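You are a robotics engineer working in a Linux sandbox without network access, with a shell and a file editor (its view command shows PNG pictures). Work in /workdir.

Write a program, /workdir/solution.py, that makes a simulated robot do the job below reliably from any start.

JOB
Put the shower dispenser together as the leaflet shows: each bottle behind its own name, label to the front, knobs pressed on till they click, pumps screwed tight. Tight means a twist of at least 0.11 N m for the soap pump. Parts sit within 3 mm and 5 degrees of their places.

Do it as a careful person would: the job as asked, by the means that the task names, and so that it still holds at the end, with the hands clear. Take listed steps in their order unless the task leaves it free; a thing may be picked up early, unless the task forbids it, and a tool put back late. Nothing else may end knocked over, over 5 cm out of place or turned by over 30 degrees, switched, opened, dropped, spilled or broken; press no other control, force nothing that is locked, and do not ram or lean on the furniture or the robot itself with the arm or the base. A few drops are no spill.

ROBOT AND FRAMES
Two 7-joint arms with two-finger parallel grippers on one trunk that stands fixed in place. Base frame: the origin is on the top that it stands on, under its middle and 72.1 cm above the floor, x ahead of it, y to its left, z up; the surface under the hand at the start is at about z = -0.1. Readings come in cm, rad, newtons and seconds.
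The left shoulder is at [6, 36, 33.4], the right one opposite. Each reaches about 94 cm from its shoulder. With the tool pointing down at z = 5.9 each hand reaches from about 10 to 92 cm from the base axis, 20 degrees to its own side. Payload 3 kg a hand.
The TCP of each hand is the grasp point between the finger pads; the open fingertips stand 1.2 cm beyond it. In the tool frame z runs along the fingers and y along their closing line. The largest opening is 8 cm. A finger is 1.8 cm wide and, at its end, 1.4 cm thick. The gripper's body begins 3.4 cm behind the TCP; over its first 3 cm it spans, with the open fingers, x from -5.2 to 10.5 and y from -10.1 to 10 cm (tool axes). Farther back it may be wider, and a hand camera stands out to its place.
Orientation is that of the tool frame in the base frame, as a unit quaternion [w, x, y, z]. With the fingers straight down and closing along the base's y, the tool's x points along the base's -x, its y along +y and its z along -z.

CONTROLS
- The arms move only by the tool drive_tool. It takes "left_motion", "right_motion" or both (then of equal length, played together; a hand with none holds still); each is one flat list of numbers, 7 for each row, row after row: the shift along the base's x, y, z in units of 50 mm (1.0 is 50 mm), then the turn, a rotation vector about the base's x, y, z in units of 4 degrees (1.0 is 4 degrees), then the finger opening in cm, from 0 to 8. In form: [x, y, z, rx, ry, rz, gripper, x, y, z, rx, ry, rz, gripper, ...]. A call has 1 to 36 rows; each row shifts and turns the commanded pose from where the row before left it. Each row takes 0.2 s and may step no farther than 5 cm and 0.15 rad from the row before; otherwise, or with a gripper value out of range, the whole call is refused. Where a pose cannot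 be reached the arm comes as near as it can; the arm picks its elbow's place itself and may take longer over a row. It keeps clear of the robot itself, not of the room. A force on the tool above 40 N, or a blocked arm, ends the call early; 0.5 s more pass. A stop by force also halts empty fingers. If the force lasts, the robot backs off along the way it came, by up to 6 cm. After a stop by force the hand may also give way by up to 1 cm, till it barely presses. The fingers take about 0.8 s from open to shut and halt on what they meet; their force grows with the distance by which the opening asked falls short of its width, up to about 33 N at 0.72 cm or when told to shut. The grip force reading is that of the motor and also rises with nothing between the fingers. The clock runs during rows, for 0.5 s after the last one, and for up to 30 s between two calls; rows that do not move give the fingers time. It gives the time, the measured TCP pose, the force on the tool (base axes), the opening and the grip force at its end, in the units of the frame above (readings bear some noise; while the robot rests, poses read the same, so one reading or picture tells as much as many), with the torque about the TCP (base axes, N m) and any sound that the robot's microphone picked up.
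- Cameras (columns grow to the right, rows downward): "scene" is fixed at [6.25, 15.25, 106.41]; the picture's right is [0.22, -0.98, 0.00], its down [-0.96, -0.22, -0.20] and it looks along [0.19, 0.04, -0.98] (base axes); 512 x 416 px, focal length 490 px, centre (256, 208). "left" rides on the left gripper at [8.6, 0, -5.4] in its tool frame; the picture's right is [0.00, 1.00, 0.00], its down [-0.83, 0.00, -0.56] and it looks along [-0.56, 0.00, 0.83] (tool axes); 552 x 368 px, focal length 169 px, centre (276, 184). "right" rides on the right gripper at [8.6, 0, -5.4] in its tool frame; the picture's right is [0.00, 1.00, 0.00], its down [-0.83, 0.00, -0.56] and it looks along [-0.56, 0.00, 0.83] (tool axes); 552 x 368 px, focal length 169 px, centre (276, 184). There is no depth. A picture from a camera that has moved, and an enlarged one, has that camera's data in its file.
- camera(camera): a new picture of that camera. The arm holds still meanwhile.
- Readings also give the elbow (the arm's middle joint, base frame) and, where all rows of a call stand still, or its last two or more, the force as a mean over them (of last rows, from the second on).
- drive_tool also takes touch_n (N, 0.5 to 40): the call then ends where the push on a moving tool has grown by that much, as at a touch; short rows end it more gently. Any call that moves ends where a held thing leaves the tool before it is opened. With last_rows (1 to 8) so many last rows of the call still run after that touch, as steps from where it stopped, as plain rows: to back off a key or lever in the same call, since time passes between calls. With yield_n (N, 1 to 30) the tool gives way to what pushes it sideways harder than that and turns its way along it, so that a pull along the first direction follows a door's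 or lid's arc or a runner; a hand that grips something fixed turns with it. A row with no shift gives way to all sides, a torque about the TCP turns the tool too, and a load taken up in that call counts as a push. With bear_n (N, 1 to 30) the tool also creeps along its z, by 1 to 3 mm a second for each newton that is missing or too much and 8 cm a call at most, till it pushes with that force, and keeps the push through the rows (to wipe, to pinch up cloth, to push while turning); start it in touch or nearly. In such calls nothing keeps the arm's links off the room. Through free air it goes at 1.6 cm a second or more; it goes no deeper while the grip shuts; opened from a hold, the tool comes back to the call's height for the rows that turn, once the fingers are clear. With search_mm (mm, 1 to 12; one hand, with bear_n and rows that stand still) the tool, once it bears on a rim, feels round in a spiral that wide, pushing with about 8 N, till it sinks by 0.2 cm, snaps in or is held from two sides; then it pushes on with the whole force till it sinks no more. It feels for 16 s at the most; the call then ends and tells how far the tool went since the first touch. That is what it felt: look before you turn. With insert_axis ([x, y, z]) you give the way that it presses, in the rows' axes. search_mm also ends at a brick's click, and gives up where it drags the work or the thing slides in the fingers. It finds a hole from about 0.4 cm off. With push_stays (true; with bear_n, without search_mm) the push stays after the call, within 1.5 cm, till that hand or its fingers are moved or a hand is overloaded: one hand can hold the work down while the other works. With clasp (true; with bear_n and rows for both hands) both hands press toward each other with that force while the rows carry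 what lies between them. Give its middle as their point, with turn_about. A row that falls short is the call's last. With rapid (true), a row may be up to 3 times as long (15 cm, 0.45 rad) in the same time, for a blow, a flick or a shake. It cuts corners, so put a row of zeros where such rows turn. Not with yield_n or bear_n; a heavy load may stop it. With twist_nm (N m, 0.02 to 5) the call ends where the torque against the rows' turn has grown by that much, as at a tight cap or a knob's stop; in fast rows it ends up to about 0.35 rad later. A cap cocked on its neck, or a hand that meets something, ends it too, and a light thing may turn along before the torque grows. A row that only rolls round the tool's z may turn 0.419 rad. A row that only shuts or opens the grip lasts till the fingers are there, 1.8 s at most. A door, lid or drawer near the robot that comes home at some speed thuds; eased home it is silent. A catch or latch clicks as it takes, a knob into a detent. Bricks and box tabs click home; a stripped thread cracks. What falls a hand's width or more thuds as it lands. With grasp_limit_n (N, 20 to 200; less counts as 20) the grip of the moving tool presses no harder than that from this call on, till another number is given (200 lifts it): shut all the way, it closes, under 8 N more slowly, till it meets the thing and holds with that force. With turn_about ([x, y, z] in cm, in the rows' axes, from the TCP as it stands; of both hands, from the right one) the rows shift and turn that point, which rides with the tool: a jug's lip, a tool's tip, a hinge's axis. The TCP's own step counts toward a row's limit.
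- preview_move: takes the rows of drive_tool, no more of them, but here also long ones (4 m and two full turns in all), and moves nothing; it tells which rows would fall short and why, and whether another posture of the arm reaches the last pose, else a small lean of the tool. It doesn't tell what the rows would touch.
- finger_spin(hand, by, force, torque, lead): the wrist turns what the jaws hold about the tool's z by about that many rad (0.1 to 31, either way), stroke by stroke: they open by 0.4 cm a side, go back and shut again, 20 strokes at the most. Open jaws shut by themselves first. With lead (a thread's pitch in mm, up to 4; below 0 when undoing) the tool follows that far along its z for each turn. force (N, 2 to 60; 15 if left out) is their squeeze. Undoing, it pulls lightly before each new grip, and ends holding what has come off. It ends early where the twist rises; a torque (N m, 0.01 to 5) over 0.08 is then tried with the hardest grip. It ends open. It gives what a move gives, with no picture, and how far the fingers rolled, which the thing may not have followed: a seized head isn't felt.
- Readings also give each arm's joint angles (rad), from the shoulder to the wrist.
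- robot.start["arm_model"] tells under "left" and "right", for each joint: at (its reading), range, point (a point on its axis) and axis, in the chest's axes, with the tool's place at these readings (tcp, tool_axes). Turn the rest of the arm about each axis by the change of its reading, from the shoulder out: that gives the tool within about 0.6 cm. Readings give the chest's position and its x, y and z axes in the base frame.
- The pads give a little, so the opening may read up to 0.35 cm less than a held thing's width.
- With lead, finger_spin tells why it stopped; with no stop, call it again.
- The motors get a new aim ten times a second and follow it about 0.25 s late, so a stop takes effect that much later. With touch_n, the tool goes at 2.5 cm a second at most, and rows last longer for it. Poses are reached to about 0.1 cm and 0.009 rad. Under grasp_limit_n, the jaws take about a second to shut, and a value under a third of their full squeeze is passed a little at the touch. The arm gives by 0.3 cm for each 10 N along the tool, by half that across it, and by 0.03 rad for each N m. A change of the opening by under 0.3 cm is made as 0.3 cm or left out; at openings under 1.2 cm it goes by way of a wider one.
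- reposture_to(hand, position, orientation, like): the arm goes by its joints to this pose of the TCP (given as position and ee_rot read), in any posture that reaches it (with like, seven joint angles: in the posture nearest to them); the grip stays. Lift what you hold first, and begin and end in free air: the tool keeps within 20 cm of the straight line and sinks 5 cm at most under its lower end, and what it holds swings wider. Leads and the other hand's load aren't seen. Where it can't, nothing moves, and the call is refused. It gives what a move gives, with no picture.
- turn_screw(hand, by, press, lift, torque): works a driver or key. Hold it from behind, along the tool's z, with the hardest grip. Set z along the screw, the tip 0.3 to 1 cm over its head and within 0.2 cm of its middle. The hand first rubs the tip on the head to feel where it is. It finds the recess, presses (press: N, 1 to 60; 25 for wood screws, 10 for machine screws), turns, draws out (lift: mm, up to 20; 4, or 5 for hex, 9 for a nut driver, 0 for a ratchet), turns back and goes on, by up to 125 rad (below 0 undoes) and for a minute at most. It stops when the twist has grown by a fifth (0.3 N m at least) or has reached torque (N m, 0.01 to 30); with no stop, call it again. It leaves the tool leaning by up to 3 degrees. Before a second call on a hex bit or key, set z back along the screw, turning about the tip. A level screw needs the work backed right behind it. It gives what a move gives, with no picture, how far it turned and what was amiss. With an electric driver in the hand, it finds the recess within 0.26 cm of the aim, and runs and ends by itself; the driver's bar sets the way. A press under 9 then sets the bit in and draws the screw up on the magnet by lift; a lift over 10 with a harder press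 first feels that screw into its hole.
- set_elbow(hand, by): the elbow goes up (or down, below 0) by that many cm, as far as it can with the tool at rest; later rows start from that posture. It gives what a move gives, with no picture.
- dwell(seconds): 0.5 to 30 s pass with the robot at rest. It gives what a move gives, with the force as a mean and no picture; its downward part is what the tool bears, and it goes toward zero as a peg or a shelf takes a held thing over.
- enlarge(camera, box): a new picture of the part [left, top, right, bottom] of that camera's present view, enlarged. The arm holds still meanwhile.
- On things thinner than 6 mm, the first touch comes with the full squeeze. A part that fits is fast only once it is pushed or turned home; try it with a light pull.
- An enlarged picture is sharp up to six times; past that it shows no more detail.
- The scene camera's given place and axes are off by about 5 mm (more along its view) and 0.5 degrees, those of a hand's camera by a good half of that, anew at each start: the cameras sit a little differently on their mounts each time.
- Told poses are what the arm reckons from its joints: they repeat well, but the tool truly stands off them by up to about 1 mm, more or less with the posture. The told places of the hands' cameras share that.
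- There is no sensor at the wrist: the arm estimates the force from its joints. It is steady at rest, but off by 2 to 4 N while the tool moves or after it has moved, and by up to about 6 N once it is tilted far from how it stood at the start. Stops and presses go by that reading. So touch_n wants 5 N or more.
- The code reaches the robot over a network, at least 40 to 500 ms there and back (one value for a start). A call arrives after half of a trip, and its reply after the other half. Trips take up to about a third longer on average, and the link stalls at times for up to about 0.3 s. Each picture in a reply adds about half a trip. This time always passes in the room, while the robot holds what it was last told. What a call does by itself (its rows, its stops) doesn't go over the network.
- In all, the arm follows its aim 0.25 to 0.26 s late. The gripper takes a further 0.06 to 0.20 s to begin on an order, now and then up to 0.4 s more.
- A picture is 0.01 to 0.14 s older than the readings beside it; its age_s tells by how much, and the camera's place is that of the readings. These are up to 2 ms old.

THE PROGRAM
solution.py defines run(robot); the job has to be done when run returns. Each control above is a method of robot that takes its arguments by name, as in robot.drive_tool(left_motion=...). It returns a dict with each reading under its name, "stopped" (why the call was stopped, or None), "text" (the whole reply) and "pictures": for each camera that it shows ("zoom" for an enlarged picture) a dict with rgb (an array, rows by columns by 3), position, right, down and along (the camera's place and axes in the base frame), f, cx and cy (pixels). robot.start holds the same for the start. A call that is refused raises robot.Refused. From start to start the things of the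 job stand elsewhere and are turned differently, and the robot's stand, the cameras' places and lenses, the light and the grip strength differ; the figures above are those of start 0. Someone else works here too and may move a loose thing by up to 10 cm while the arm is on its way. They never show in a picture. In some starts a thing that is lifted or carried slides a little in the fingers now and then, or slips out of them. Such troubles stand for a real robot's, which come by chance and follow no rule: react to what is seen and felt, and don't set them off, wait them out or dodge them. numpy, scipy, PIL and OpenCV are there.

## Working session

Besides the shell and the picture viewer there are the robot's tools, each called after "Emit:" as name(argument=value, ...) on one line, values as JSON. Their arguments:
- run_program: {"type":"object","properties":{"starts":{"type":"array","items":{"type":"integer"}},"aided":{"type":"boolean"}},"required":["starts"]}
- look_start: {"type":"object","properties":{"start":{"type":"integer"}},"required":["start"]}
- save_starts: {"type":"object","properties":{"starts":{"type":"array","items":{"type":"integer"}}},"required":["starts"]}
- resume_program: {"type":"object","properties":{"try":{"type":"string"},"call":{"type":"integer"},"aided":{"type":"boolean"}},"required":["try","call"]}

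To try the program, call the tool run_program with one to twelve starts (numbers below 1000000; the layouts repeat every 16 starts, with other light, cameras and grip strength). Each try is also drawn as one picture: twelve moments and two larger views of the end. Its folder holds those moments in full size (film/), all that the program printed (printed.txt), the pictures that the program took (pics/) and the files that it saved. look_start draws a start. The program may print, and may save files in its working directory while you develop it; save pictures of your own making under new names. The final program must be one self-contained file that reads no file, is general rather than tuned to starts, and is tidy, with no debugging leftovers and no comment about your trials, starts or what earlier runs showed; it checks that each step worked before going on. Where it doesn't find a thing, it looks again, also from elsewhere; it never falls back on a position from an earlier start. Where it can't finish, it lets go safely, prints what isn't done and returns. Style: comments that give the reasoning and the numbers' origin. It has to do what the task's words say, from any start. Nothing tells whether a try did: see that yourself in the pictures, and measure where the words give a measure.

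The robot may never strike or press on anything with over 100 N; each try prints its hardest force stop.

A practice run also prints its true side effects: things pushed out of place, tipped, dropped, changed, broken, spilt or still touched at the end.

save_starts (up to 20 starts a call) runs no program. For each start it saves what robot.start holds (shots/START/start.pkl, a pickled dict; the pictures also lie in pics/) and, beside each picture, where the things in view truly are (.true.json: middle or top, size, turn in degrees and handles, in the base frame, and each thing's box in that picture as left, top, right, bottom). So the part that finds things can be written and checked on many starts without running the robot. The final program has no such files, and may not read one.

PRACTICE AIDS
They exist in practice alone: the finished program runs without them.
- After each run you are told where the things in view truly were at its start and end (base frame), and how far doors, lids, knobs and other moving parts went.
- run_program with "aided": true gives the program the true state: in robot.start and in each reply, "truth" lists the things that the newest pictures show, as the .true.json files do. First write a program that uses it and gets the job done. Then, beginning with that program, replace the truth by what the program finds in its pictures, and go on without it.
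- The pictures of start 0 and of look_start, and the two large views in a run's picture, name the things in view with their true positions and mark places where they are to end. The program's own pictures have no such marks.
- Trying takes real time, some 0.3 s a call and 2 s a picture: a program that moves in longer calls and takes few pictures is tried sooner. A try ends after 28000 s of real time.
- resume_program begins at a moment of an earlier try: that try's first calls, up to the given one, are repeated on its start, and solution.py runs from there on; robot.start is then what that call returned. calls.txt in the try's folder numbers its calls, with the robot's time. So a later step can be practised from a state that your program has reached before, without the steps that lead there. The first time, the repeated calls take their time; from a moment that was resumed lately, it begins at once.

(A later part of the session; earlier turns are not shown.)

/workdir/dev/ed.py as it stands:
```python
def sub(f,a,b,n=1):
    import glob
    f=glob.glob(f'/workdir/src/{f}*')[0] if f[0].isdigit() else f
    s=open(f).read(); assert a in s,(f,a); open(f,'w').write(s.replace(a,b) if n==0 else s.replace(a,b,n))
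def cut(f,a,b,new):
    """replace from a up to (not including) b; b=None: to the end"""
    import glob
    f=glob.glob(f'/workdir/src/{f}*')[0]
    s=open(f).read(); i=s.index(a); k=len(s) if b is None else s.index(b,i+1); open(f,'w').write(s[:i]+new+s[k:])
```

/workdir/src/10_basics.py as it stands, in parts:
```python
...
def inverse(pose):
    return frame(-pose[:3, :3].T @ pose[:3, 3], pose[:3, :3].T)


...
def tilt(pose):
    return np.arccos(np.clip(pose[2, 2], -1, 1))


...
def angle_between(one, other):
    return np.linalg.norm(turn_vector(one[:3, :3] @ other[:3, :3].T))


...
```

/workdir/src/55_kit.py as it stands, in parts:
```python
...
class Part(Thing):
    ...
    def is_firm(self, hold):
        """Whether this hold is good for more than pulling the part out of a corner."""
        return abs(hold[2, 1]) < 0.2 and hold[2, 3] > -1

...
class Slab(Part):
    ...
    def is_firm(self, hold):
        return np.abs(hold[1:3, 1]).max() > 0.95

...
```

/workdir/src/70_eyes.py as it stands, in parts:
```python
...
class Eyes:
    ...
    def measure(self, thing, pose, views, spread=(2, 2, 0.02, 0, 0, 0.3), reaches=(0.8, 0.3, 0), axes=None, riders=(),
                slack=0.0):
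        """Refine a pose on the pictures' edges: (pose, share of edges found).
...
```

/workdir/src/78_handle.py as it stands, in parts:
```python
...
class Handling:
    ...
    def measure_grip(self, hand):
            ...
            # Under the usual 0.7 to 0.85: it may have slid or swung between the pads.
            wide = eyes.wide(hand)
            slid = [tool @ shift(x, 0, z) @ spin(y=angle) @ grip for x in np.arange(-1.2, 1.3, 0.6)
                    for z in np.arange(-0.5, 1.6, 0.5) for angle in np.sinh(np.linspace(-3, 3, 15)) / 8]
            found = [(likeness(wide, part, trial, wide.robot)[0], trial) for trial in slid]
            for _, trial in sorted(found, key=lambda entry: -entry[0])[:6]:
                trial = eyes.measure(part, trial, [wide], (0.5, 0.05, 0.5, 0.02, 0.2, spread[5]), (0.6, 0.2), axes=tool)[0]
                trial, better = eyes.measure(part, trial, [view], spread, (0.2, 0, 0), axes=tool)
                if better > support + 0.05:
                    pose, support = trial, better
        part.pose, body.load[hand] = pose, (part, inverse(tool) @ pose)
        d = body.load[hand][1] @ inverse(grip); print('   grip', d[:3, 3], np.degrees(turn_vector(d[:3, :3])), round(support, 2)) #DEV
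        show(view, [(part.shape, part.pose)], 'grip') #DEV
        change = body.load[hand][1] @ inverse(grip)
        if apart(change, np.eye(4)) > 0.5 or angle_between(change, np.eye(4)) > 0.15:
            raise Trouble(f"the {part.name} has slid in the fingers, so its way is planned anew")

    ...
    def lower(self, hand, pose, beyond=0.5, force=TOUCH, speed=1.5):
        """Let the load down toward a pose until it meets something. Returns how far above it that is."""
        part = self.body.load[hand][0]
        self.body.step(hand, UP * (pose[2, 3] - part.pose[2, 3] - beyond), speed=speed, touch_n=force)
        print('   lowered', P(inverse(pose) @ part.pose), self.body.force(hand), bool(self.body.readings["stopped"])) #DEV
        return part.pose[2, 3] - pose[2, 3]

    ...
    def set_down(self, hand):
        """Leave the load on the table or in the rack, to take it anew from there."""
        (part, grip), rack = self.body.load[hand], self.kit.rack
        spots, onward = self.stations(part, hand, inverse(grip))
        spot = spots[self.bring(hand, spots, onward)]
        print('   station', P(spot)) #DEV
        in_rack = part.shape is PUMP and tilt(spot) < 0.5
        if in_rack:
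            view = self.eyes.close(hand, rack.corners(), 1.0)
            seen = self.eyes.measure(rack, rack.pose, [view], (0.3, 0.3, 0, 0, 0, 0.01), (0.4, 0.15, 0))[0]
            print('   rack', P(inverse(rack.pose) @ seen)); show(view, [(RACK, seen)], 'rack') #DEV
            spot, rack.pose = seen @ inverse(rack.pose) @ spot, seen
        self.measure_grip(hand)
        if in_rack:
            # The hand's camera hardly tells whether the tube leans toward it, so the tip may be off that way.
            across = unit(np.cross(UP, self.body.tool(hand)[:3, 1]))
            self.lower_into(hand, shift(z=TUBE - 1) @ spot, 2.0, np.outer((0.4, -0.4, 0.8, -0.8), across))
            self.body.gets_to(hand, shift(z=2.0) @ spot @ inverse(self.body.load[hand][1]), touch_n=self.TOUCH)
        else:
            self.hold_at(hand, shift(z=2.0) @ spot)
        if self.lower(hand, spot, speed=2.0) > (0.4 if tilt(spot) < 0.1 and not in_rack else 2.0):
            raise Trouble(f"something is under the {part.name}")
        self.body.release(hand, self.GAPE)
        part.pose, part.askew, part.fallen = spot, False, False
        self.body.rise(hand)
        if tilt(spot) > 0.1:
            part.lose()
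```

```bash
cd /workdir; cat src/55_kit.py src/45_room.py
```

```text
# ---------------------------------------------------------------------------
# The kit: how each part is held and where it belongs
# ---------------------------------------------------------------------------

def pointing_down(yaw, pitch=0.0):
    """Tool axes with the fingers down. The hand camera looks along the heading yaw; pitch lowers its gaze."""
    return spin(z=yaw) @ spin(y=np.pi + pitch)


ALL_ROUND = rad(np.arange(0, 360, 30))
HALF_TURNS = (0, np.pi)
# A hand may lean about its closing line, which helps near an arm's foot and beside tall things.
LEANS = (0, 0.3, -0.3, 0.6, -0.6)
FINE_LEANS = (*LEANS, 0.15, -0.15, 0.45, -0.45, 0.8, -0.8)


def holds_at(places, yaws, leans=LEANS):
    """(cost, tool pose in the part's frame) for each (x, y, z, cost) place of the grasp point."""
    return [(cost + 3 * abs(lean), shift(x, y, z) @ pointing_down(yaw, lean))
            for x, y, z, cost in places for yaw in yaws for lean in leans]


def resting(shape, axes):
    """The pose of a shape that is turned like this, on the table's top and centred on the origin."""
    corners = apply(axes, shape.corners[shape.corners[:, 2] >= 0])
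    return shift(*-corners.mean(0)[:2], -corners[:, 2].min()) @ axes


def lying(shape, roll=0.0, lean=np.pi / 2):
    return resting(shape, spin(y=lean) @ spin(z=roll))


def hand_uppermost(rests, hold):
    return max(rests, key=lambda rest: np.min(HAND_BALLS[:, :3] @ (rest @ hold)[2, :3]))


# Where to take a part that has fallen over: (distance above its axis, height on the part, cost).
# The distance keeps the fingertips off the table, and the palm off a bottle's body.
FALLEN_GRASPS = {BOTTLE: [(1.4, 6.5, 0), (1.4, 4.0, 0.3), (0, 10.7, 1.0)],
                 KNOB: [(0.55, 1.7, 0), (0.55, 1.0, 0.5), (0, 0.4, 0)],
                 PUMP: [(0.2, 1.2, 0), (0.4, -3.0, 3.0), (0.7, -6.0, 4.0)]}
# (height, width): below that height a part has another width than where it is usually held.
LOWER_WIDTHS = {BOTTLE: [(9.0, 5.2)], PUMP: [(-1.0, 0.5), (2.6, 3.2)]}
# Less good holds for tight corners: a knob off the pads' middle, a bottle from the side, the dish by an end.
SPARE_HOLDS = {KNOB: [(cost, spin(z=yaw) @ hold) for yaw in rad(np.arange(0, 360, 6)) for cost, hold in
                      holds_at([(x, 0, 1.65, 1.0) for x in (0.5, -0.5)], [0], np.arange(-0.9, 0.91, 0.15))],
               BOTTLE: holds_at([(0, 0, 10.7, 0)], ALL_ROUND + rad(15), (*LEANS, 0.9, -0.9, -1.2)),
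               DISH: holds_at([(x, 0, 1.8, 1.5) for x in (9.25, -9.25)], rad([90, -90]), LEANS[:3])}


class Part(Thing):
    """A thing that goes into the dispenser."""

    STEEPEST = 0.35     # rad: tilted farther than this it counts as fallen

    def __init__(self, name, shape, colour, rests, period, width, holds, seats, entry):
        super().__init__(name, shape, colour, rests, period)
        self.width = width          # between the fingers, in its usual holds
        self.holds = holds
        self.fallen = False         # whether it lies so that its usual holds are no use
        self.seats = seats          # poses in the caddy's frame, all equally right
        self.entry = entry          # how far above its seat it can first touch something
        self.seat = None            # its pose in the caddy's frame, once it is in there
        self.done = False           # seen in its seat and, for a knob or a pump, made fast
        self.doubts = 0             # how often it has looked wrong there
        self.clicked = False        # of a knob
        self.turned = 0.0           # of a pump: how far down its thread it is (rad)
        self.clues = np.zeros(4)    # of a bottle, for each side from the front on: 1 has the label, -1 is bare

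    def width_at(self, hold):
        return next((width for height, width in LOWER_WIDTHS.get(self.shape, []) if hold[2, 3] < height), self.width)

    def span_at(self, hold):
        """The room that it takes between fingers 2.2 cm wide, which is more if they cross it aslant."""
        skew = np.arcsin(min(abs(hold[2, 1]), 0.99))
        return round(min(self.width_at(hold) / np.cos(skew) + 2.2 * np.tan(skew), 2 * self.shape.radius), 1)

    def is_firm(self, hold):
        """Whether this hold is good for more than pulling the part out of a corner."""
        return abs(hold[2, 1]) < 0.2 and hold[2, 3] > -1

    def is_ready(self, hold):
        """Whether it can go straight to its seat like this. A pump has to be held by its head for that."""
        return self.facing and self.is_firm(hold) and not (self.fallen and self.shape is PUMP)

    def present_holds(self, cornered):
        if not self.fallen:
            return self.holds + SPARE_HOLDS.get(self.shape, []) * cornered
        holds = self.fallen_holds(cornered)
        gaps = Blocks([(self.shape, np.eye(4))]).gap(*carried(np.array([hold for _, hold in holds]), HAND_BALLS))
        return [(cost, hold) for (cost, hold), gap in zip(holds, gaps)
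                if gap > 0.4 and tilt(self.pose @ hold) > 1.9 and self.span_at(hold) < 6.7]

    def fallen_holds(self, cornered):
        """It is best taken with the hand leaning toward its top, so that the hand can also stand it up."""
        sides = ALL_ROUND[::3] if self.shape is BOTTLE else ALL_ROUND if tilt(self.pose) > 2.7 else \
            np.arctan2(self.pose[2, 1], self.pose[2, 0]) + np.array([0, 0.3, -0.3] if cornered else [0])
        skews = np.arange(-3, 4) * 0.3 if cornered and tilt(self.pose) < 2.7 and self.shape is not KNOB else [0]
        holds = [(cost + 2.5 * abs(lean - 0.8) + 4 * abs(skew) ** 0.3,
                  spin(z=side) @ shift(x, 0, z) @ spin(x=skew) @ pointing_down(yaw, lean * np.cos(yaw)))
                 for side in sides for x, z, cost in FALLEN_GRASPS[self.shape] for skew in skews
                 for yaw in HALF_TURNS for lean in np.arange(0.05, 3.0, 0.3 if skew else 0.15)]
        if cornered and self.shape is KNOB:     # it is small enough to be pinched any way round
            above = inverse(self.pose) @ frame(self.middle + 0.6 * UP)
            holds += [(5 + abs(lean), above @ pointing_down(yaw, lean))
                      for yaw in rad(np.arange(0, 360, 8)) for lean in np.arange(-1, 1.01, 0.125)]
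        return holds

    def stopovers(self, hold):
        """(cost, pose on the table) of the ways to leave the fallen part if this hold cannot stand it up."""
        # Lying in the open it offers better holds. A knob let go leaning by less than 40 degrees rights itself.
        rolls = rad(np.arange(0, 360, 90 if self.shape is BOTTLE else 10))
        return [(cost, hand_uppermost([lying(self.shape, roll, lean) for roll in rolls], hold))
                for lean, cost in [(np.pi / 2, 8)] + [(0.45, 2), (2.1, 10)] * (self.shape is KNOB)]

    @property
    def facing(self):
        """Whether it is known which side is its front."""
        return self.shape is not BOTTLE or self.clues[0] > self.clues[1:].max() + 0.3


class Slab(Part):
    """The dish or the bar. Fallen, it is taken by one end, turned over in the air and laid down far end first."""

    STEEPEST = 0.5

    def width_at(self, hold):
        by_rim = abs(hold[1, 3]) > 1.65 or abs(hold[0, 3]) > 9
        return self.width if by_rim else np.ptp(self.shape.corners[:, 1:] @ hold[1:3, 1])

    def span_at(self, hold):
        return round(self.width_at(hold), 1)

    def is_firm(self, hold):
        return np.abs(hold[1:3, 1]).max() > 0.95

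    def is_ready(self, hold):
        return self.is_firm(hold) and not self.fallen

    def fallen_holds(self, cornered):
        holds = []
        for side in ALL_ROUND[::1 if cornered else 3]:
            middle = frame(self.shape.middle) @ spin(x=side)
            # On edge the pads have to cover the dish's rim; else they go as deep as the table lets them.
            above = 1.5 if abs(np.sin(side)) > 0.95 else 1.5 - np.ptp(self.shape.corners @ middle[:3, 2]) / 2
            holds += [(2.5 * abs(lean - 1.1) + (8.2 - x) / 2 + 4 * abs(np.sin(2 * side)),
                       middle @ spin(z=end) @ shift(x, 0, above) @ pointing_down(yaw, lean * np.cos(yaw)))
                      for end in HALF_TURNS for x in (8.2, 4, 0) for yaw in HALF_TURNS
                      for lean in np.arange(-0.6, 1.6, 0.15)]
        return holds

    def stopovers(self, hold):
        sloping = [(5 * slope, lying(self.shape, lean=-slope * np.sign(hold[0, 3]))) for slope in (0.4, 0.6, 0.8, 1.0)]
        as_held = hand_uppermost([resting(self.shape, spin(x=side)) for side in ALL_ROUND], hold)
        return sloping * bool(self.is_firm(hold) and abs(hold[0, 3]) > 6) + [(14, as_held)]


class Kit:
    def __init__(self):
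        upright, on_edge = [np.eye(4)], spin(x=np.pi / 2)
        self.leaflet = Thing("leaflet", LEAFLET, "print", upright)
        self.caddy = Thing("caddy", CADDY, "dark", upright)
        self.rack = Thing("rack", RACK, "wood", upright)
        # No finger fits between the seated dish and the wall behind it, so it is pinched by its front rim,
        # with the fingertips just above the caddy's lip. Held far from its middle it tends to droop.
        self.dish = Slab("drip dish", DISH, "pale", [*upright, resting(DISH, on_edge)], np.pi, 0.3,
                         holds_at([(x, y, 1.8, x * x / 16) for x in (0, 3.5, -3.5, 7, -7) for y in (1.85, -1.85)],
                                  HALF_TURNS, FINE_LEANS),
                         [shift(0, DISH_Y, FLOOR) @ spin(z=yaw) for yaw in HALF_TURNS], 3.3)
        # By the neck, so that the hand may face any way. The name plates will give the seats.
        self.bottles = [Part(f"{name} bottle", BOTTLE, colour, [*upright, lying(BOTTLE)], np.pi / 2, 2.4,
                             holds_at([(0, 0, 10.7, 0)], ALL_ROUND), [], 4.0) for colour, name in BOTTLE_NAMES.items()]
        # The fingertips stay above its underside, which comes to lie on the bottles.
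        self.bar = Slab("locking bar", BAR, "pale", [shift(z=BAR_REST), *upright, resting(BAR, on_edge)], np.pi, 4.0,
                        holds_at([(x, 0, 1.33, abs(x) / 2) for x in (0, 1.5, -1.5, 5.3, -5.3)], HALF_TURNS, FINE_LEANS),
                        [shift(0, ROW_Y, SHOULDER) @ spin(z=yaw) for yaw in HALF_TURNS], 2.9)
        self.knobs = [Part(f"{nth} knob", KNOB, "pale", [*upright, lying(KNOB)], 0, 1.9,
                           holds_at([(0, 0, 1.5, 0)], rad(np.arange(0, 360, 10)), FINE_LEANS),
                           [shift(x, ROW_Y, SHOULDER + BAR_THICK) @ spin(z=yaw)
                            for x in (-POST_X, POST_X) for yaw in ALL_ROUND], 1.4) for nth in ("first", "second")]
        # By the head, with the nozzle between the fingers: at the collar they would sweep into the knobs.
        # Tightening turns a bottle through its play of about 2 degrees, so the nozzle starts a little ahead.
        self.pumps = [Part(f"{nth} pump", PUMP, "dark", [shift(z=RACK_HIGH), *(lying(PUMP, roll) for roll in HALF_TURNS)],
                           2 * np.pi, 2.3,
                           holds_at([(0, 0, 4.0, 0)], rad([90, -90]), (0,))
                           + holds_at([(0, 0, 4.0, 0.5)], rad([65, 90, 115, -65, -90, -115])),
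                           [shift(x, ROW_Y, THREAD_TOP) @ spin(z=0.02) for x in (-PITCH, 0, PITCH)], TUBE + 1.2)
                      for nth in ("first", "second", "third")]
        self.parts = [self.dish, *self.bottles, self.bar, *self.knobs, *self.pumps]     # in the leaflet's order
        self.things = [self.leaflet, self.caddy, self.rack, *self.parts]

    def seated(self):
        return [part for part in self.parts if part.seat is not None]

    def free_seats(self, part):
        taken = [other.seat for other in self.seated() if other is not part and other.shape is part.shape]
        return [seat for seat in part.seats if all(apart(seat, other) > 2 for other in taken)]

    def put(self, part, seat):
        part.seat, part.pose = seat, self.caddy.pose @ seat
        part.askew = part.fallen = False

    def seat_under(self, part):
        """The free seat that the part is in, within 3 mm and 5 degrees, or None. A loose knob stands higher."""
        for seat in self.free_seats(part) * bool(part.facing):
            off = inverse(self.caddy.pose @ seat) @ part.pose
            angle, rise = (tilt(off), 1.0) if part.shape is KNOB else (angle_between(off, np.eye(4)), 0.3)
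            if np.hypot(*off[:2, 3]) < 0.3 and abs(off[2, 3]) < rise and angle < rad(5):
                return seat
        return None

    def dispenser(self):
        """The caddy with all that is in it, as one thing to look for."""
        solids = [apply(part.seat, solid) for part in self.seated() for solid in part.shape.solids]
        return Thing("caddy", Shape(CADDY.solids + solids, 0.5), "print", self.caddy.rests) if solids else self.caddy

    def move_caddy(self, pose):
        self.caddy.pose = pose
        for part in self.seated():
            part.pose = pose @ part.seat


# ---------------------------------------------------------------------------
# What is in the way
# ---------------------------------------------------------------------------

# Balls (link, x, y, z, radius) that cover an arm of this make, from its shoulder, all joints at zero.
ARM_BALLS = np.array([
    (0, 0, -7.5, 0, 6), (0, 0, -2, 0, 6.5), (1, 0, 2, 0, 6.5), (1, 0, 7.5, 0, 6), (1, 0, 3, 7, 6.5),
    (1, 0, 0, 13, 6.2), (1, 0, 0, 18, 6), (2, 0, 0, 22, 6), (2, 3, 2, 27, 6), (2, 8.2, 6, 31.6, 5.6),
    (2, 8.2, 2, 31.6, 5.8), (3, 8.2, -2, 31.6, 5.8), (3, 8.2, -6, 31.6, 5.6), (3, 2, -1, 37, 6),
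    (3, 0, 0, 42, 6), (4, 0, 0, 48, 6), (4, 0, 4.5, 52, 5), (4, 0, 8, 57, 3.6), (4, 0, 9, 62, 3.6),
    (4, 0, 8, 70, 5.4), (4, 0, 3, 70, 5.4), (5, 0, -1, 70, 5.4), (5, -8.8, 0, 65.5, 5.2),
    (5, -8.8, 0, 71, 4.9), (6, -8.8, 0, 75.8, 4.6)])
# The same for the hand (x, y, z, radius in the tool frame): the body's underside, its bulk, the plug on
# its back, the camera with its strut, and the wrist's rim with its side grip and cable.
HAND_BALLS = np.array(
    [(x, y, -4.7, 1.3) for x in (-1, 1) for y in np.linspace(-8.9, 8.9, 11)]
    + [(0, y, z, 2.4) for y in np.linspace(-7.9, 7.9, 7) for z in (-6.5, -8.9)]
    + [(-4.1, y, z, 1.2) for y in (-0.8, 0.8) for z in (-5.3, -6.4, -7.5)]
    + [(9.3, y, -6.3, 1.7) for y in (-0.5, 0.5)] + [(6.6, 0, -7.7, 1.3), (4, 0, -9, 1.4)]
    + [(3 * np.cos(a), 3 * np.sin(a), -12.2, 1.6) for a in rad(np.arange(0, 360, 36))]
    + [(x, -6.8, -12.7, 2.1) for x in (-1.7, 1.7)] + [(0, 8.5, -11.5, 2)])
HAND_HULL = np.array([(0, y, -7, 4.5) for y in (-6.5, 0, 6.5)] + [(8, 0, -6.5, 3.5), (0, -5, -12, 4.5)]
                     + [(0, y, -1.5, 3.5) for y in (-3, 3)])
FINGER_BALLS = np.array([(x, y, z, 0.45) for x in (-0.62, 0.62) for y in (0.45, 0.95) for z in (0.75, 0)]
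                        + [(x, y, z, 0.7) for x in (-0.45, 0.45) for y, z in ((1.3, -1), (1.9, -1.9), (2.1, -2.9))])
# The robot's own fixed parts: the arms' feet and first links, and the scene camera's foot and boom.
FOOT = Shape([rounded(11.4, 9.5, 7, [(0, 0), (0, 5)]) - (4.1, 0, 0),
              rounded(10, 7.2, 7, [(0, 0), (0, 14)]) - (3.3, 0, 0), lathe([(6.2, 0), (6.2, 37)])], 9)
PLATE = Shape([box(-17, 9.5, -10.5, 10.5, -0.5, 0)], 30)
STAND = Shape([lathe([(6, 0), (6, 6)]), box(-12, 5, -3.5, 3.5, 0, 12.5)], 9)
CLAMP = Shape([lathe([(8, 0), (8, 14)])], 9)
BOOM = Shape([lathe([(2.6, 0), (2.6, 100)])], 50)
BOOM_POSE = shift(-0.8, 0, 8) @ spin(y=rad(-12))


class Blocks:
    """Shapes as round-cornered blocks, for measuring distances."""

    def __init__(self, placed):
        rows = []
        for shape, pose in placed:
            for solid in shape.solids:
                middle, half = (solid.max(0) + solid.min(0)) / 2, np.ptp(solid, axis=0) / 2
                radius = (half[:2].sum() - np.abs(solid - middle)[:, :2].sum(1).max()) / (2 - np.sqrt(2))
                rows.append((inverse(pose @ frame(middle)), half, min(radius, *half[:2]), apply(pose, solid)))
        self.rows = [(back, half, radius, spots.min(0), spots.max(0)) for back, half, radius, spots in rows]

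    def gap(self, centres, radii, far=6.0):
        """For each posture (first axis) the least gap between its balls and the blocks, up to far."""
        gaps = np.full(centres.shape[:2], far)
        reach = np.broadcast_to(radii, gaps.shape)
        x, y, z = np.ascontiguousarray(centres.transpose(2, 0, 1))
        wide = reach + far
        for back, half, radius, low, high in self.rows:
            near = (z - wide < high[2]) & (y - wide < high[1]) & (y + wide > low[1]) \
                & (x - wide < high[0]) & (x + wide > low[0])
            if near.any():
                out = np.abs(apply(back, centres[near])) - half + (radius, radius, 0)
                side = np.hypot(*np.maximum(out[:, :2], 0).T) + np.minimum(out[:, :2].max(1), 0) - radius
                distance = np.hypot(np.maximum(side, 0), np.maximum(out[:, 2], 0)) \
                    + np.minimum(np.maximum(side, out[:, 2]), 0)
                gaps[near] = np.minimum(gaps[near], distance - reach[near])
        return gaps.min(1)


def carried(poses, balls):
    """Centres and radii of balls that ride on each of the poses."""
    return balls[:, :3] @ poses[:, :3, :3].transpose(0, 2, 1) + poses[:, None, :3, 3], balls[:, 3]


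def finger_balls(opening):
    one = FINGER_BALLS + (0, opening / 2, 0, 0)
    return np.vstack([one, one * (1, -1, 1, 1)])


def ball_gap(one, other):
    distances = np.linalg.norm(one[0][:, :, None] - other[0][:, None], axis=3)
    return (distances - one[1][:, None] - other[1]).min((1, 2))


class Room:
    """The table, the walls at three of its edges, and the things on it."""

    def __init__(self, things):
        self.things = things
        self.level = 0.0            # the top's height
        self.cruise = 28.0          # travel stays above this: anything might stand lower down, unseen or moved
        self.table, self.width = None, None
        self.bar_rest = None        # where the bar first lay: its wooden rest stays there

    def wall_gap(self, centres, radii):
        local = apply(inverse(self.table), centres)
        return (np.minimum(-local[..., 0], self.width / 2 - np.abs(local[..., 1])) - radii).min(-1)

    def spots(self, step, inset):
        """A grid of points on the table's top."""
        deep, across = np.arange(inset - TABLE_DEEP, -inset, step), np.arange(inset, self.width - inset, step)
        return apply(self.table, list(itertools.product(deep, across - self.width / 2, [self.level])))

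    def placed(self, but=()):
        names = [thing.name for thing in but]
        return [(thing.shape, thing.pose) for thing in self.things if thing.pose is not None and thing.name not in names]

    def share_in_sight(self, eye, points, thing):
        """The share of these points, on or near a thing, that the other things leave in sight from there."""
        hidden = np.zeros(len(points), bool)
        for shape, pose in self.placed([thing, *thing.bearers]):
            hidden |= shape.hides(apply(inverse(pose), eye), apply(inverse(pose), points))
        return 1 - hidden.mean()

    def blocks(self, but=(), extra=()):
        # The leaflet leans back; an upright block round it would claim the air above it.
        return Blocks([(LEAFLET_BERTH, pose @ LEAFLET_LEAN) if shape is LEAFLET else (shape, pose)
                       for shape, pose in [*self.placed(but), *extra]])
```

```bash
cd /workdir/dev && python - <<'EOF'
from ed import *
sub('78','''        if self.lower(hand, spot, speed=2.0) > (0.4 if tilt(spot) < 0.1 and not in_rack else 2.0):
''','''        exact = tilt(spot) < 0.1 and not in_rack and part.is_firm(inverse(grip))
        if self.lower(hand, spot, speed=2.0) > (0.4 if exact else 2.0):
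''')
sub('78','''                if better > support + 0.05:
                    pose, support = trial, better
''','''                if better > support + 0.05:
                    pose, support = trial, better
        if angle_between(pose, part.pose) > 0.04:
            # A fit is drawn toward its first guess, so a large turn takes a second one.
            pose, support = eyes.measure(part, pose, [view], spread, (0.2, 0, 0), axes=tool)
''')
EOF
cd /workdir; cat src/50_find.py src/70_eyes.py
```

```text
# ---------------------------------------------------------------------------
# Finding things by colour and outline
# ---------------------------------------------------------------------------

# Hues as (log red/green, log green/blue). Taken against the wooden top they hardly change with
# the light or the camera.
WOOD_HUE = np.array([0.34, 0.44])
HUES = {"wood": (0, 0), "grey": (-0.27, -0.33), "teal": (-0.85, -0.33), "pink": (0.22, -0.45), "orange": (0.3, 0.12)}
BOTTLE_NAMES = {"teal": "shampoo", "pink": "conditioner", "orange": "body wash"}     # plates and bottles match
TABLE_WIDE, TABLE_DEEP = 152, 83


class Colours:
    """How much each pixel of a picture looks like wood, a bottle, a pale part or a dark one (0 to 1)."""

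    def __init__(self, rgb):
        logs = np.log(cv2.GaussianBlur(rgb.astype(np.float32), (0, 0), 0.8) + 4)
        light, hue = logs.mean(2), logs[..., :2] - logs[..., 1:]
        wood_hue, wood_light = WOOD_HUE, np.median(light)
        for within in (0.17, 0.08):
            wood = np.linalg.norm(hue[::3, ::3] - wood_hue, axis=2) < within
            if wood.mean() > 0.03:
                wood_hue, wood_light = np.median(hue[::3, ::3][wood], 0), np.median(light[::3, ::3][wood])
        away = np.array([np.sum((hue - np.float32(wood_hue + h)) ** 2, 2) for h in HUES.values()])
        odds = np.exp((away.min(0) - away) / 0.02)
        self.maps = dict(zip(HUES, odds / odds.sum(0)))
        light = light - wood_light
        self.maps["pale"] = self.maps["grey"] * np.clip((light + 0.4) / 0.3, 0, 1)
        # Near black the hue is mostly noise and reflection.
        self.maps["dark"] = np.maximum(self.maps["grey"] * np.clip((0.2 - light) / 0.3, 0, 1),
                                       np.clip((-0.8 - light) / 0.3, 0, 1))
        self.maps["print"] = 1 - self.maps["wood"]

    def __getitem__(self, name):
        return self.maps[name]


class Thing:
    """Something on the table. pose is None as long as it isn't known where it is."""

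    def __init__(self, name, shape, colour, rests, period=2 * np.pi):
        self.name, self.shape, self.colour = name, shape, colour
        self.rests = rests          # the ways it can lie on the table, the usual one first
        self.period = period        # the turn about its z after which its outline is the same
        self.pose = None
        self.askew = False          # whether it lies otherwise than in its usual way
        self.last_pose = None       # where to begin looking for it
        self.bearers = []           # things that it stands in or on, which don't hide it

    @property
    def middle(self):
        return apply(self.pose, self.shape.middle)

    def lose(self):
        if self.pose is not None:
            self.pose, self.last_pose = None, self.pose

    def aligned(self, pose, like):
        """Of the poses that look the same as this one, that nearest to another."""
        turned = heading(inverse(like) @ pose)
        return pose @ spin(z=(wrap(turned, self.period) if self.period else 0) - turned)

    def has_stayed(self, before, after):
        return apart(before, after) < 1.2 and angle_between(self.aligned(after, before), before) < 0.3

    def corners(self):
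        return apply(self.pose, self.shape.corners)


def outline(shape, to_pixels, size):
    """The shape's filled outline, as far as it has the part's colour."""
    mask = np.zeros(size, np.uint8)
    for index, solid in enumerate(shape.solids[:4] if shape is PUMP else shape.solids):
        corners = np.clip(to_pixels(solid) * 8, -1e5, 1e5).round().astype(np.int32)
        is_hole = shape is BAR and index > 0
        cv2.fillConvexPoly(mask, cv2.convexHull(corners), int(not is_hole), shift=3)
    return mask


def rim_around(mask, width):
    width = max(2, int(round(width)))
    grown = cv2.dilate(mask, cv2.getStructuringElement(cv2.MORPH_ELLIPSE, (2 * width + 1,) * 2))
    return grown - mask


def covered(view, placed):
    """The pixels that these (shape, pose) pairs take up, with a little to spare."""
    mask = np.zeros(view.rgb.shape[:2], np.uint8)
    for shape, pose in placed:
        to_camera = inverse(view.pose) @ pose
        for solid in shape.solids:
            points = apply(to_camera, solid)
            front, behind = points[points[:, 2] >= 1], points[points[:, 2] < 1]
            if len(front):
                cuts = behind[:, None] + (front - behind[:, None]) \
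                    * ((1 - behind[:, None, 2:]) / (front[:, 2:] - behind[:, None, 2:]))
                pixels = view.pixels(np.vstack([front, cuts.reshape(-1, 3)]))
                cv2.fillConvexPoly(mask, cv2.convexHull(np.clip(pixels, -3e4, 3e4).round().astype(np.int32)), 1)
    return cv2.dilate(mask, np.ones((5, 5), np.uint8)) > 0


def robot_pixels(view, fixed, balls):
    """The pixels that show the robot itself."""
    own = [(PALM, view.tool), *view.fingers()] if view.opening is not None else []
    mask = covered(view, fixed + own).astype(np.uint8)
    for centre, radius in zip(apply(inverse(view.pose), balls[0]), balls[1]):
        if centre[2] > radius + 2:
            # Off the picture's middle a ball's image is drawn out.
            size = (radius + 0.7) * view.f * np.linalg.norm(centre) / centre[2] ** 2
            cv2.circle(mask, tuple(int(v) for v in view.pixels(centre)), int(size), 1, -1)
    return mask > 0


def likeness(view, thing, pose, hidden):
    """The thing's colour inside its outline less that around it, and the share of it that is in sight."""
    middle = apply(inverse(view.pose) @ pose, thing.shape.middle)
    corners = view.project(apply(pose, thing.shape.corners))
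    if middle[2] < 2:
        return 0.0, 0.0
    width = 0.5 * view.f / middle[2]
    low = np.maximum(corners.min(0) - width - 3, -view.size)
    high = np.minimum(corners.max(0) + width + 3, 2 * view.size)
    if np.any(high - low < 3):
        return 0.0, 0.0
    step = max(1.0, width / 4)
    grid = np.dstack(np.meshgrid(np.arange(low[0], high[0], step), np.arange(low[1], high[1], step)))
    inside = outline(thing.shape, lambda solid: (view.project(apply(pose, solid)) - low) / step, grid.shape[:2])
    seen = view.contains(grid, 0) & (sample(hidden.astype(np.uint8), grid) == 0)
    colour = sample(view.colours[thing.colour], grid)
    within, around = colour[(inside > 0) & seen], colour[(rim_around(inside, width / step) > 0) & seen]
    if len(within) < 6:
        return 0.0, 0.0
    return float(within.mean() - around.sum() / (len(around) + 1)), len(within) / inside.sum()


def search_view(view, thing, rest, level, hidden, headings=None):
    """(score, pose) wherever the thing's outline, lying this way on the table, matches its colour."""
    shape = thing.shape
    body = apply(rest, np.vstack(shape.solids[:4]) if shape is PUMP else shape.corners)
    z = level + (0 if shape in (CADDY, LEAFLET) else (body[:, 2].min() + body[:, 2].max()) / 2)
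    size = np.linalg.norm(body[:, :2], axis=1).max()
    cell = float(np.clip(size / 22, 0.2, 1.0))
    if headings is None:
        period = thing.period if tilt(rest) < 0.1 else 2 * np.pi
        headings = np.linspace(0, period, int(np.ceil(period * (4 + size / 3))) or 1, endpoint=False)
    colour = np.where(hidden, np.float32(0.4), view.colours[thing.colour])
    marked = cv2.morphologyEx((colour > 0.6).astype(np.uint8), cv2.MORPH_OPEN, np.ones((3, 3), np.uint8))
    spots = view.on_level(np.argwhere(marked)[::2, ::-1], z)
    eye = view.pose[:3, 3]
    spots = spots[np.linalg.norm(spots - eye, axis=1) < 2.6 * (eye[2] - z)]
    # The outline changes with the direction of sight, so it is drawn anew for each tile of the table.
    tile = max(8, size)
    tiles, counts = np.unique(np.round(spots[:, :2] / tile), axis=0, return_counts=True)
    found = []
    for x, y in tiles[counts >= 3] * tile:
        def flatten(points):
            return ((eye + (points - eye) * (z - eye[2]) / np.minimum(points[:, 2:] - eye[2], -3))[:, :2]
                    - (x, y)) / cell

        poses = [shift(x, y, level) @ spin(z=angle) @ rest for angle in headings]
        half = int(min(max(np.abs(flatten(apply(pose @ inverse(rest), body))).max() for pose in poses) + 5, 70))
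        reach = int((tile / 2 + 2) / cell) + 2      # the tiles overlap, lest a match fall between them
        steps = np.arange(-half - reach, half + reach + 1) * cell
        pixels = view.project(np.stack(np.broadcast_arrays(x + steps, y + steps[:, None], z), 2))
        patch = np.where(view.contains(pixels, 0), sample(colour, pixels), np.float32(0.4))
        scores = []
        for pose in poses:
            inside = outline(shape, lambda solid: flatten(apply(pose, solid)) + half, (2 * half + 1,) * 2)
            around = rim_around(inside, 0.7 / cell)
            pattern = np.float32(inside / max(inside.sum(), 1) - around / max(around.sum(), 1))
            scores.append(cv2.matchTemplate(patch, pattern, cv2.TM_CCORR))
        best, which = np.max(scores, 0), np.argmax(scores, 0)
        for row, column in np.argwhere((best == ndimage.maximum_filter(best, 11)) & (best > 0.3)):
            if 0 < row < 2 * reach and 0 < column < 2 * reach:
                found.append((best[row, column],
                              shift((column - reach) * cell, (row - reach) * cell) @ poses[which[row, column]]))
    return found


def search_space(views, hidden, thing, spot, level, blocks):
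    """(score, pose) of poses near a spot, at any height and lean, in which all views show the thing's colour."""
    random, cell, shape = np.random.default_rng(0), 0.3, thing.shape
    side = np.arange(-shape.radius - 7, shape.radius + 7, cell)
    grid = np.stack(np.meshgrid(spot[0] + side, spot[1] + side, level + np.arange(0, 17, cell), indexing="ij"), -1)
    field = np.ones(grid.shape[:3], np.float32)
    for view, mask in zip(views, hidden):
        pixels = view.project(grid)
        colour = sample(np.where(mask, np.float32(0.4), view.colours[thing.colour]), pixels)
        field *= np.where(view.contains(pixels, 0), np.maximum(colour, 0.01), 0.4) ** (1 / len(views))
    likely = field > 0.2
    field[likely] *= blocks.gap(grid[likely][:, None], 0.0, 1.0) > -0.2
    solids = [solid for solid in shape.solids[:4] if np.ptp(solid[:, 2]) > 0.1]
    inner = np.vstack([random.dirichlet(np.full(len(solid), 1 / len(solid)), 64 // len(solids)) @ solid for solid in solids])
    centre = inner.mean(0)
    inner -= centre
    # Random poses that each cover a likely cell climb the field, the poorer ones dropping out as it sharpens.
    odds = field.ravel().astype(float) ** 10 + 1e-30
    turns = Rotation.random(20000, random_state=random).as_matrix()
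    places = grid.reshape(-1, 3)[random.choice(len(odds), len(turns), p=odds / odds.sum())]
    places -= np.einsum("nij,nj->ni", turns, inner[random.integers(len(inner), size=len(turns))])
    for tries, step, keep in ((1, 1, 400), (30, 0.8, 250), (30, 0.6, 150), (40, 0.4, 100), (60, 0.3, 80), (60, 0.15, 80)):
        wild = random.normal(0, step, (len(places), tries, 6)) * np.linspace(0, 1, tries)[:, None]
        twists = Rotation.from_rotvec(wild[..., 3:].reshape(-1, 3) / inner.std() / 2).as_matrix()
        places, turns = places[:, None] + wild[..., :3], twists.reshape(-1, tries, 3, 3) @ turns[:, None]
        cells = (inner @ turns.swapaxes(2, 3) + places[:, :, None] - grid[0, 0, 0]) / cell
        scores = ndimage.map_coordinates(ndimage.gaussian_filter(field, 0.5 * step / cell), cells.T, order=1).mean(0).T
        kept = np.argsort(-scores.max(1))[:keep]
        places, turns, scores = (table[kept, scores[kept].argmax(1)] for table in (places, turns, scores))
    return [(score, frame(place - axes @ centre, axes)) for score, place, axes in zip(scores, places, turns)]


def distinct(thing, found, count):
    """The best few of these (score, pose) pairs, without near repeats."""
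    kept = []
    for score, pose in sorted(found, key=lambda entry: -entry[0]):
        if len(kept) < count and all(apart(pose, other) > 0.8 or angle_between(thing.aligned(pose, other), other) > 0.3
                                     for _, other in kept):
            kept.append((score, pose))
    return kept


def find_table(views):
    """The table's pose (origin in the middle of its far edge, x into the wall there) and its width."""
    span = np.arange(-150, 150.0)
    evidence = np.zeros((2, len(span), len(span)), np.float32)
    for view in views:
        pixels = view.project(np.stack(np.broadcast_arrays(span[:, None], span, 0), 2))
        seen = view.contains(pixels) & (sample(view.robot.astype(np.uint8), pixels) == 0)
        evidence = np.maximum(evidence, [seen * sample(view.colours["wood"], pixels), seen])
    wood = ndimage.binary_opening(evidence[0] > 0.6, iterations=2).astype(np.float32)
    vote = np.float32(wood - 0.7 * evidence[1] * (1 - wood))
    trials = []
    for degrees in np.arange(-80, 80.1, 0.5):
        matrix = cv2.getRotationMatrix2D((150, 150), -degrees, 1)
        totals = [cv2.integral(cv2.warpAffine(layer, matrix, wood.shape)) for layer in (wood, vote)]
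        # Sums over everything short of a far edge (rows) and between two side edges (columns).
        woods, votes = (total[:, TABLE_WIDE:] - total[:, :-TABLE_WIDE] for total in totals)
        # The floor is wooden too, so wood may go on at the near edge, but not into the walls.
        score = votes[TABLE_DEEP:] - votes[:-TABLE_DEEP] + 1.5 * (woods[TABLE_DEEP:] - wood.sum())
        trials.append((score.max(), degrees, *np.unravel_index(score.argmax(), score.shape)))
    _, degrees, near, right = max(trials)
    turned = cv2.warpAffine(vote, cv2.getRotationMatrix2D((150, 150), -degrees, 1), wood.shape)
    strips = turned[near:near + TABLE_DEEP, right:right + TABLE_WIDE].sum(0)
    # Each side edge is drawn in over the last strips that aren't clearly wood.
    right, left = right + np.sum(strips[:4] <= 0), right + TABLE_WIDE - np.sum(strips[-4:] <= 0)
    middle = np.array([near + TABLE_DEEP, (left + right) / 2]) + span[0] - 0.5
    return spin(z=rad(degrees)) @ shift(*middle), left - right


# ---------------------------------------------------------------------------
# Looking
# ---------------------------------------------------------------------------

MOUNT_SPREAD = [0.4] * 3 + [0.006] * 3      # how far a hand camera sits off its given place (cm, rad)
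POSTURE_SPREAD = [0.03] * 3 + [0.0007] * 3  # how far the told pose errs from one posture to the next


class Eyes:
    """Takes pictures, calibrates the hand cameras, and finds and measures things."""

    def __init__(self, body):
        self.body, self.room, self.robot = body, body.room, body.robot
        self.mount_error = {camera: np.zeros(6) for camera in (*HANDS, "scene")}

    def view(self, picture, camera):
        body = self.body
        view = View(picture, camera, self.mount_error[camera], body.opening(camera) if camera in HANDS else None)
        view.colours = Colours(view.rgb)
        # A hand camera sees its own hand from so near that balls are no use for that.
        balls = [body.arms[hand].balls(body.joints(hand)) if hand == camera else body.balls(hand) for hand in HANDS]
        view.robot = robot_pixels(view, body.fixed, (np.vstack([centres[0] for centres, _ in balls]),
                                                     np.hstack([radii for _, radii in balls])))
        return view

    def wide(self, camera):
        self.body.settle()
        return self.view(self.robot.camera(camera=camera)["pictures"][camera], camera)

    def close(self, hand, points, spare=1.0):
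        """An enlarged picture from the hand's camera that takes in these points, and spare cm round them."""
        self.body.settle()
        start = self.robot.start["pictures"][hand]
        size = np.array(start["rgb"].shape[1::-1])
        seen = apply(inverse(self.body.tool(hand) @ MOUNT @ nudge(self.mount_error[hand])), points)
        depth = np.maximum(seen[:, 2:], 2)
        low, high = (np.clip(end((seen[:, :2] + side * spare) / depth * start["f"], 0) + size / 2, 0, size)
                     for end, side in ((np.min, -1), (np.max, 1)))
        extent = np.ceil(size * np.clip(np.max((high - low) / size), 1 / 6, 1))     # sharp up to six times
        corner = np.clip(np.round((low + high - extent) / 2), 0, size - extent)
        reply = self.robot.enlarge(camera=hand, box=[int(v) for v in (*corner, *(corner + extent))])
        return self.view(reply["pictures"]["zoom"], hand)

    def stand_over(self, hand, spot, heights, yaws, pitches=(0.0, 0.3), behind=(0.0, 0.35), suits=lambda eye: True):
        """Bring the hand's camera over a spot, or a share of its height behind it, to a place that suits.

        False if it can't."""
        poses = []
        for height, yaw, back in itertools.product(heights, yaws, behind):
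            eye = apply(shift(*spot[:2], self.room.level + height) @ spin(z=yaw), (-back * height, 0, 0))
            if suits(eye):
                poses += [frame(eye) @ pointing_down(yaw, pitch) @ frame(-MOUNT[:3, 3]) for pitch in pitches]
        body = self.body
        poses, blocks = np.reshape(poses, (-1, 4, 4)), body.surroundings()
        poses = poses[body.travel_slack(poses, body.travel_balls(hand), blocks) > 0]
        costs, joints = body.follow(hand, poses[:, None], blocks)
        for k in np.argsort(costs)[:3]:
            if np.isfinite(costs[k]):
                try:
                    body.travel(hand, joints[k, 0])
                    return True
                except NoWay:
                    continue
        return False

    # -- calibration ------------------------------------------------------------

    def find_fingers(self, hand, views):
        """A first calibration: shift the camera until the fingers' edges lie on those that all views share."""
        view = views[0]
        slopes = [np.dstack([cv2.Sobel(v.smooth(0.8), -1, *order) for order in ((1, 0), (0, 1))]) for v in views]
        shared = np.mean([np.tanh(2 * np.linalg.norm(slope, axis=2)) for slope in slopes], 0)
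        dark = np.mean([v.colours["dark"] for v in views], 0)
        edges, pads = [], []
        for shape, pose in view.fingers():
            to_camera = inverse(view.told) @ pose
            edges.append(apply(to_camera, shape.points[shape.edges_from(inverse(to_camera)[:3, 3])[::3]]))
            pad = shape.solids[0]
            pads.append(apply(to_camera, pad.mean(0) + 0.7 * (pad - pad.mean(0))))
        trials = np.array(list(itertools.product(np.arange(-1.2, 1.21, 0.1), repeat=3)))
        score = sum(sample(image, view.pixels(np.vstack(points) - trials[:, None])).mean(1)
                    for image, points in ((shared, edges), (0.5 * dark, pads)))
        self.mount_error[hand][:3] = trials[score.argmax()]

    def finger_views(self, hand):
        pad = apply(shift(y=self.body.opening(hand) / 2), FINGER.solids[0])
        return [self.close(hand, apply(self.body.tool(hand), pad * (1, side, 1)), 1.2) for side in (1, -1)]

    def calibrate(self, finger_views, thing, views):
        """Fit both cameras' mounts, and the table's height, to the fingers and to one thing seen from all round."""
        def camera(view, x, posture=0):
            first = 6 * HANDS.index(view.camera)
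            return inverse(view.told @ nudge(x[first:first + 6] + posture))

        sightings = [Sighting(view, shape, lambda x, v=view, p=pose: camera(v, x) @ p, weight=0.3)
                     for view in finger_views for shape, pose in view.fingers()]
        sightings += [Sighting(view, thing.shape, screens=self.room.placed([thing]),
                               locate=lambda x, v=view, k=18 + 6 * k: camera(v, x, x[k:k + 6]) @ thing.pose @ nudge(x[12:18]))
                      for k, view in enumerate(views)]
        spread = 2 * MOUNT_SPREAD + [2, 2, 1, 0.001, 0.001, 0.2] + len(views) * POSTURE_SPREAD
        x = np.zeros(len(spread))
        x[:12] = np.hstack([self.mount_error[hand] for hand in HANDS])
        x = fit(sightings[:-len(views)], spread[:12] + [0] * (len(x) - 12), (0.25, 0.1), x)
        x = fit(sightings[-len(views):], [0] * 12 + spread[12:18] + [0] * (len(x) - 18), (1.6, 0.8, 0.4), x)
        x = fit(sightings, spread, (0.2, 0, 0), x)
        for k, hand in enumerate(HANDS):
            self.mount_error[hand][:] = x[6 * k:6 * k + 6]
        support = [sighting.support(x) for sighting in sightings[-len(views):]]
        thing.pose = thing.pose @ nudge(x[12:18])
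        return min(support)

    # -- finding and measuring ----------------------------------------------------

    def judge(self, thing, pose, views, hidden):
        """Mean likeness over the views that show that place; one glimpse of it counts for little."""
        scores, shares = np.array([likeness(view, thing, pose, mask) for view, mask in zip(views, hidden)]).T
        return float(scores @ shares ** 2 / (np.sum(shares ** 2) + 0.15))

    def hidden(self, view, thing):
        return view.robot | covered(view, self.room.placed([thing, *thing.bearers]))

    def misleading(self, view, thing):
        """The pixels that show walls or floor, or the dark fittings that hold the robot."""
        half = self.room.width / 2 - 1.5
        top = Shape([box(2 - TABLE_DEEP, -1.5, -half, half, -1, 0)], 99)
        dark = [(CLAMP, np.eye(4))] + [(PLATE, pose) for shape, pose in self.body.fixed if shape is FOOT]
        return covered(view, dark * (thing.colour == "dark")) | ~covered(view, [(top, self.room.table)])

    def search(self, thing, views, rests=None):
        """The best (score, pose) for the thing in these pictures, leaving out what known things explain."""
        hidden = [self.hidden(view, thing) | self.misleading(view, thing) for view in views]
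        headings = heading(self.room.table) + rad(np.arange(-130, -49, 4)) if thing.shape is LEAFLET else None
        found = []
        for rest in rests or thing.rests[:1]:
            for view, mask in zip(views, hidden):
                for _, pose in distinct(thing, search_view(view, thing, rest, self.room.level, mask, headings), 4):
                    found.append((self.judge(thing, pose, views, hidden), pose))
        # Most likely it is still where it was. That counts most for the dish, which looks the same a rib further on.
        trials = [(1.0, pose, (1.5, 0.7, 0)) for _, pose in distinct(thing, found, 5)]
        trials += [(1.12 if thing.shape is DISH else 1.03, thing.pose, (0.6, 0.2, 0))] * (thing.pose is not None)
        best = (0.0, None)
        for favour, pose, reaches in trials:
            pose, support = self.measure(thing, pose, views, reaches=reaches)
            score = favour * self.judge(thing, pose, views, hidden) * (0.6 + 0.5 * support)
            best = max(best, (score, pose), key=lambda entry: entry[0])
        return best

    def search_freely(self, thing, views, guess):
        """(score, pose) of a thing near the guess that may lie any way, also on or against others."""
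        alike = [(other.shape, other.pose) for other in self.room.things if other is not thing and other.pose is not None
                 and (other.colour in (thing.colour, "print") or (other.shape is BOTTLE and thing.colour == "pale"))]
        hidden = [view.robot | self.misleading(view, thing) | covered(view, alike)
                  | (covered(view, self.room.placed([thing])) & (view.colours[thing.colour] < 0.4)) for view in views]
        found = search_space(views, hidden, thing, apply(guess, thing.shape.middle), self.room.level, self.room.blocks([thing]))
        trials = [guess] + [pose for _, pose in distinct(thing, found, 8)]
        # Colour alone hardly tells top from bottom.
        trials += [pose @ thing.shape.turned_over for pose in trials[:3]]
        best = (0.0, None)
        for pose in trials:
            if thing.shape is not BAR or tilt(pose) < np.pi / 2:
                pose, support = self.measure_freely(thing, pose, views)
                score = support * np.sqrt(max(self.judge(thing, pose, views, hidden), 0))
                print('      trial', P(pose), round(support, 2), round(score, 2)) #DEV
                best = max(best, (score, pose), key=lambda entry: entry[0])
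        return best

    def measure_freely(self, thing, pose, views):
        spread = (1, 1, 1, 0.3, 0.3, 0.3 if thing.period else 0)
        reaches = np.array([1.2, 0.6, 0.3, 0.1, 0]) * min(1, thing.shape.radius / 4)
        return self.measure(thing, pose, views, spread, reaches, pose @ frame(thing.shape.middle), slack=0.03)

    def measure(self, thing, pose, views, spread=(2, 2, 0.02, 0, 0, 0.3), reaches=(0.8, 0.3, 0), axes=None, riders=(),
                slack=0.0):
        """Refine a pose on the pictures' edges: (pose, share of edges found).

        spread is in the frame axes. riders are things that sit on this one and move with it.
        slack is how far each picture's camera may be off to the side."""
        axes = frame(pose[:3, 3]) if axes is None else axes

        def locate(k, place):
            return lambda x: shift(*x[6 + 2 * k:8 + 2 * k]) @ inverse(views[k].pose) @ axes @ nudge(x[:6]) @ inverse(axes) @ place

        sightings = [Sighting(view, member.shape, locate(k, place), self.room.placed([member]),
                              0.05 if view.camera == "scene" else 1.0)
                     for member, place in [(thing, pose), *((rider, rider.pose) for rider in riders)]
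                     for k, view in enumerate(views)]
        x = fit(sightings, [*spread, *[slack] * 2 * len(views)], reaches)
        support = [sighting.support(x) for sighting in sightings]
        counts = [len(sighting.points) * sighting.weight + 1e-6 for sighting in sightings]
        return axes @ nudge(x[:6]) @ inverse(axes) @ pose, float(np.average(support, weights=counts))
```

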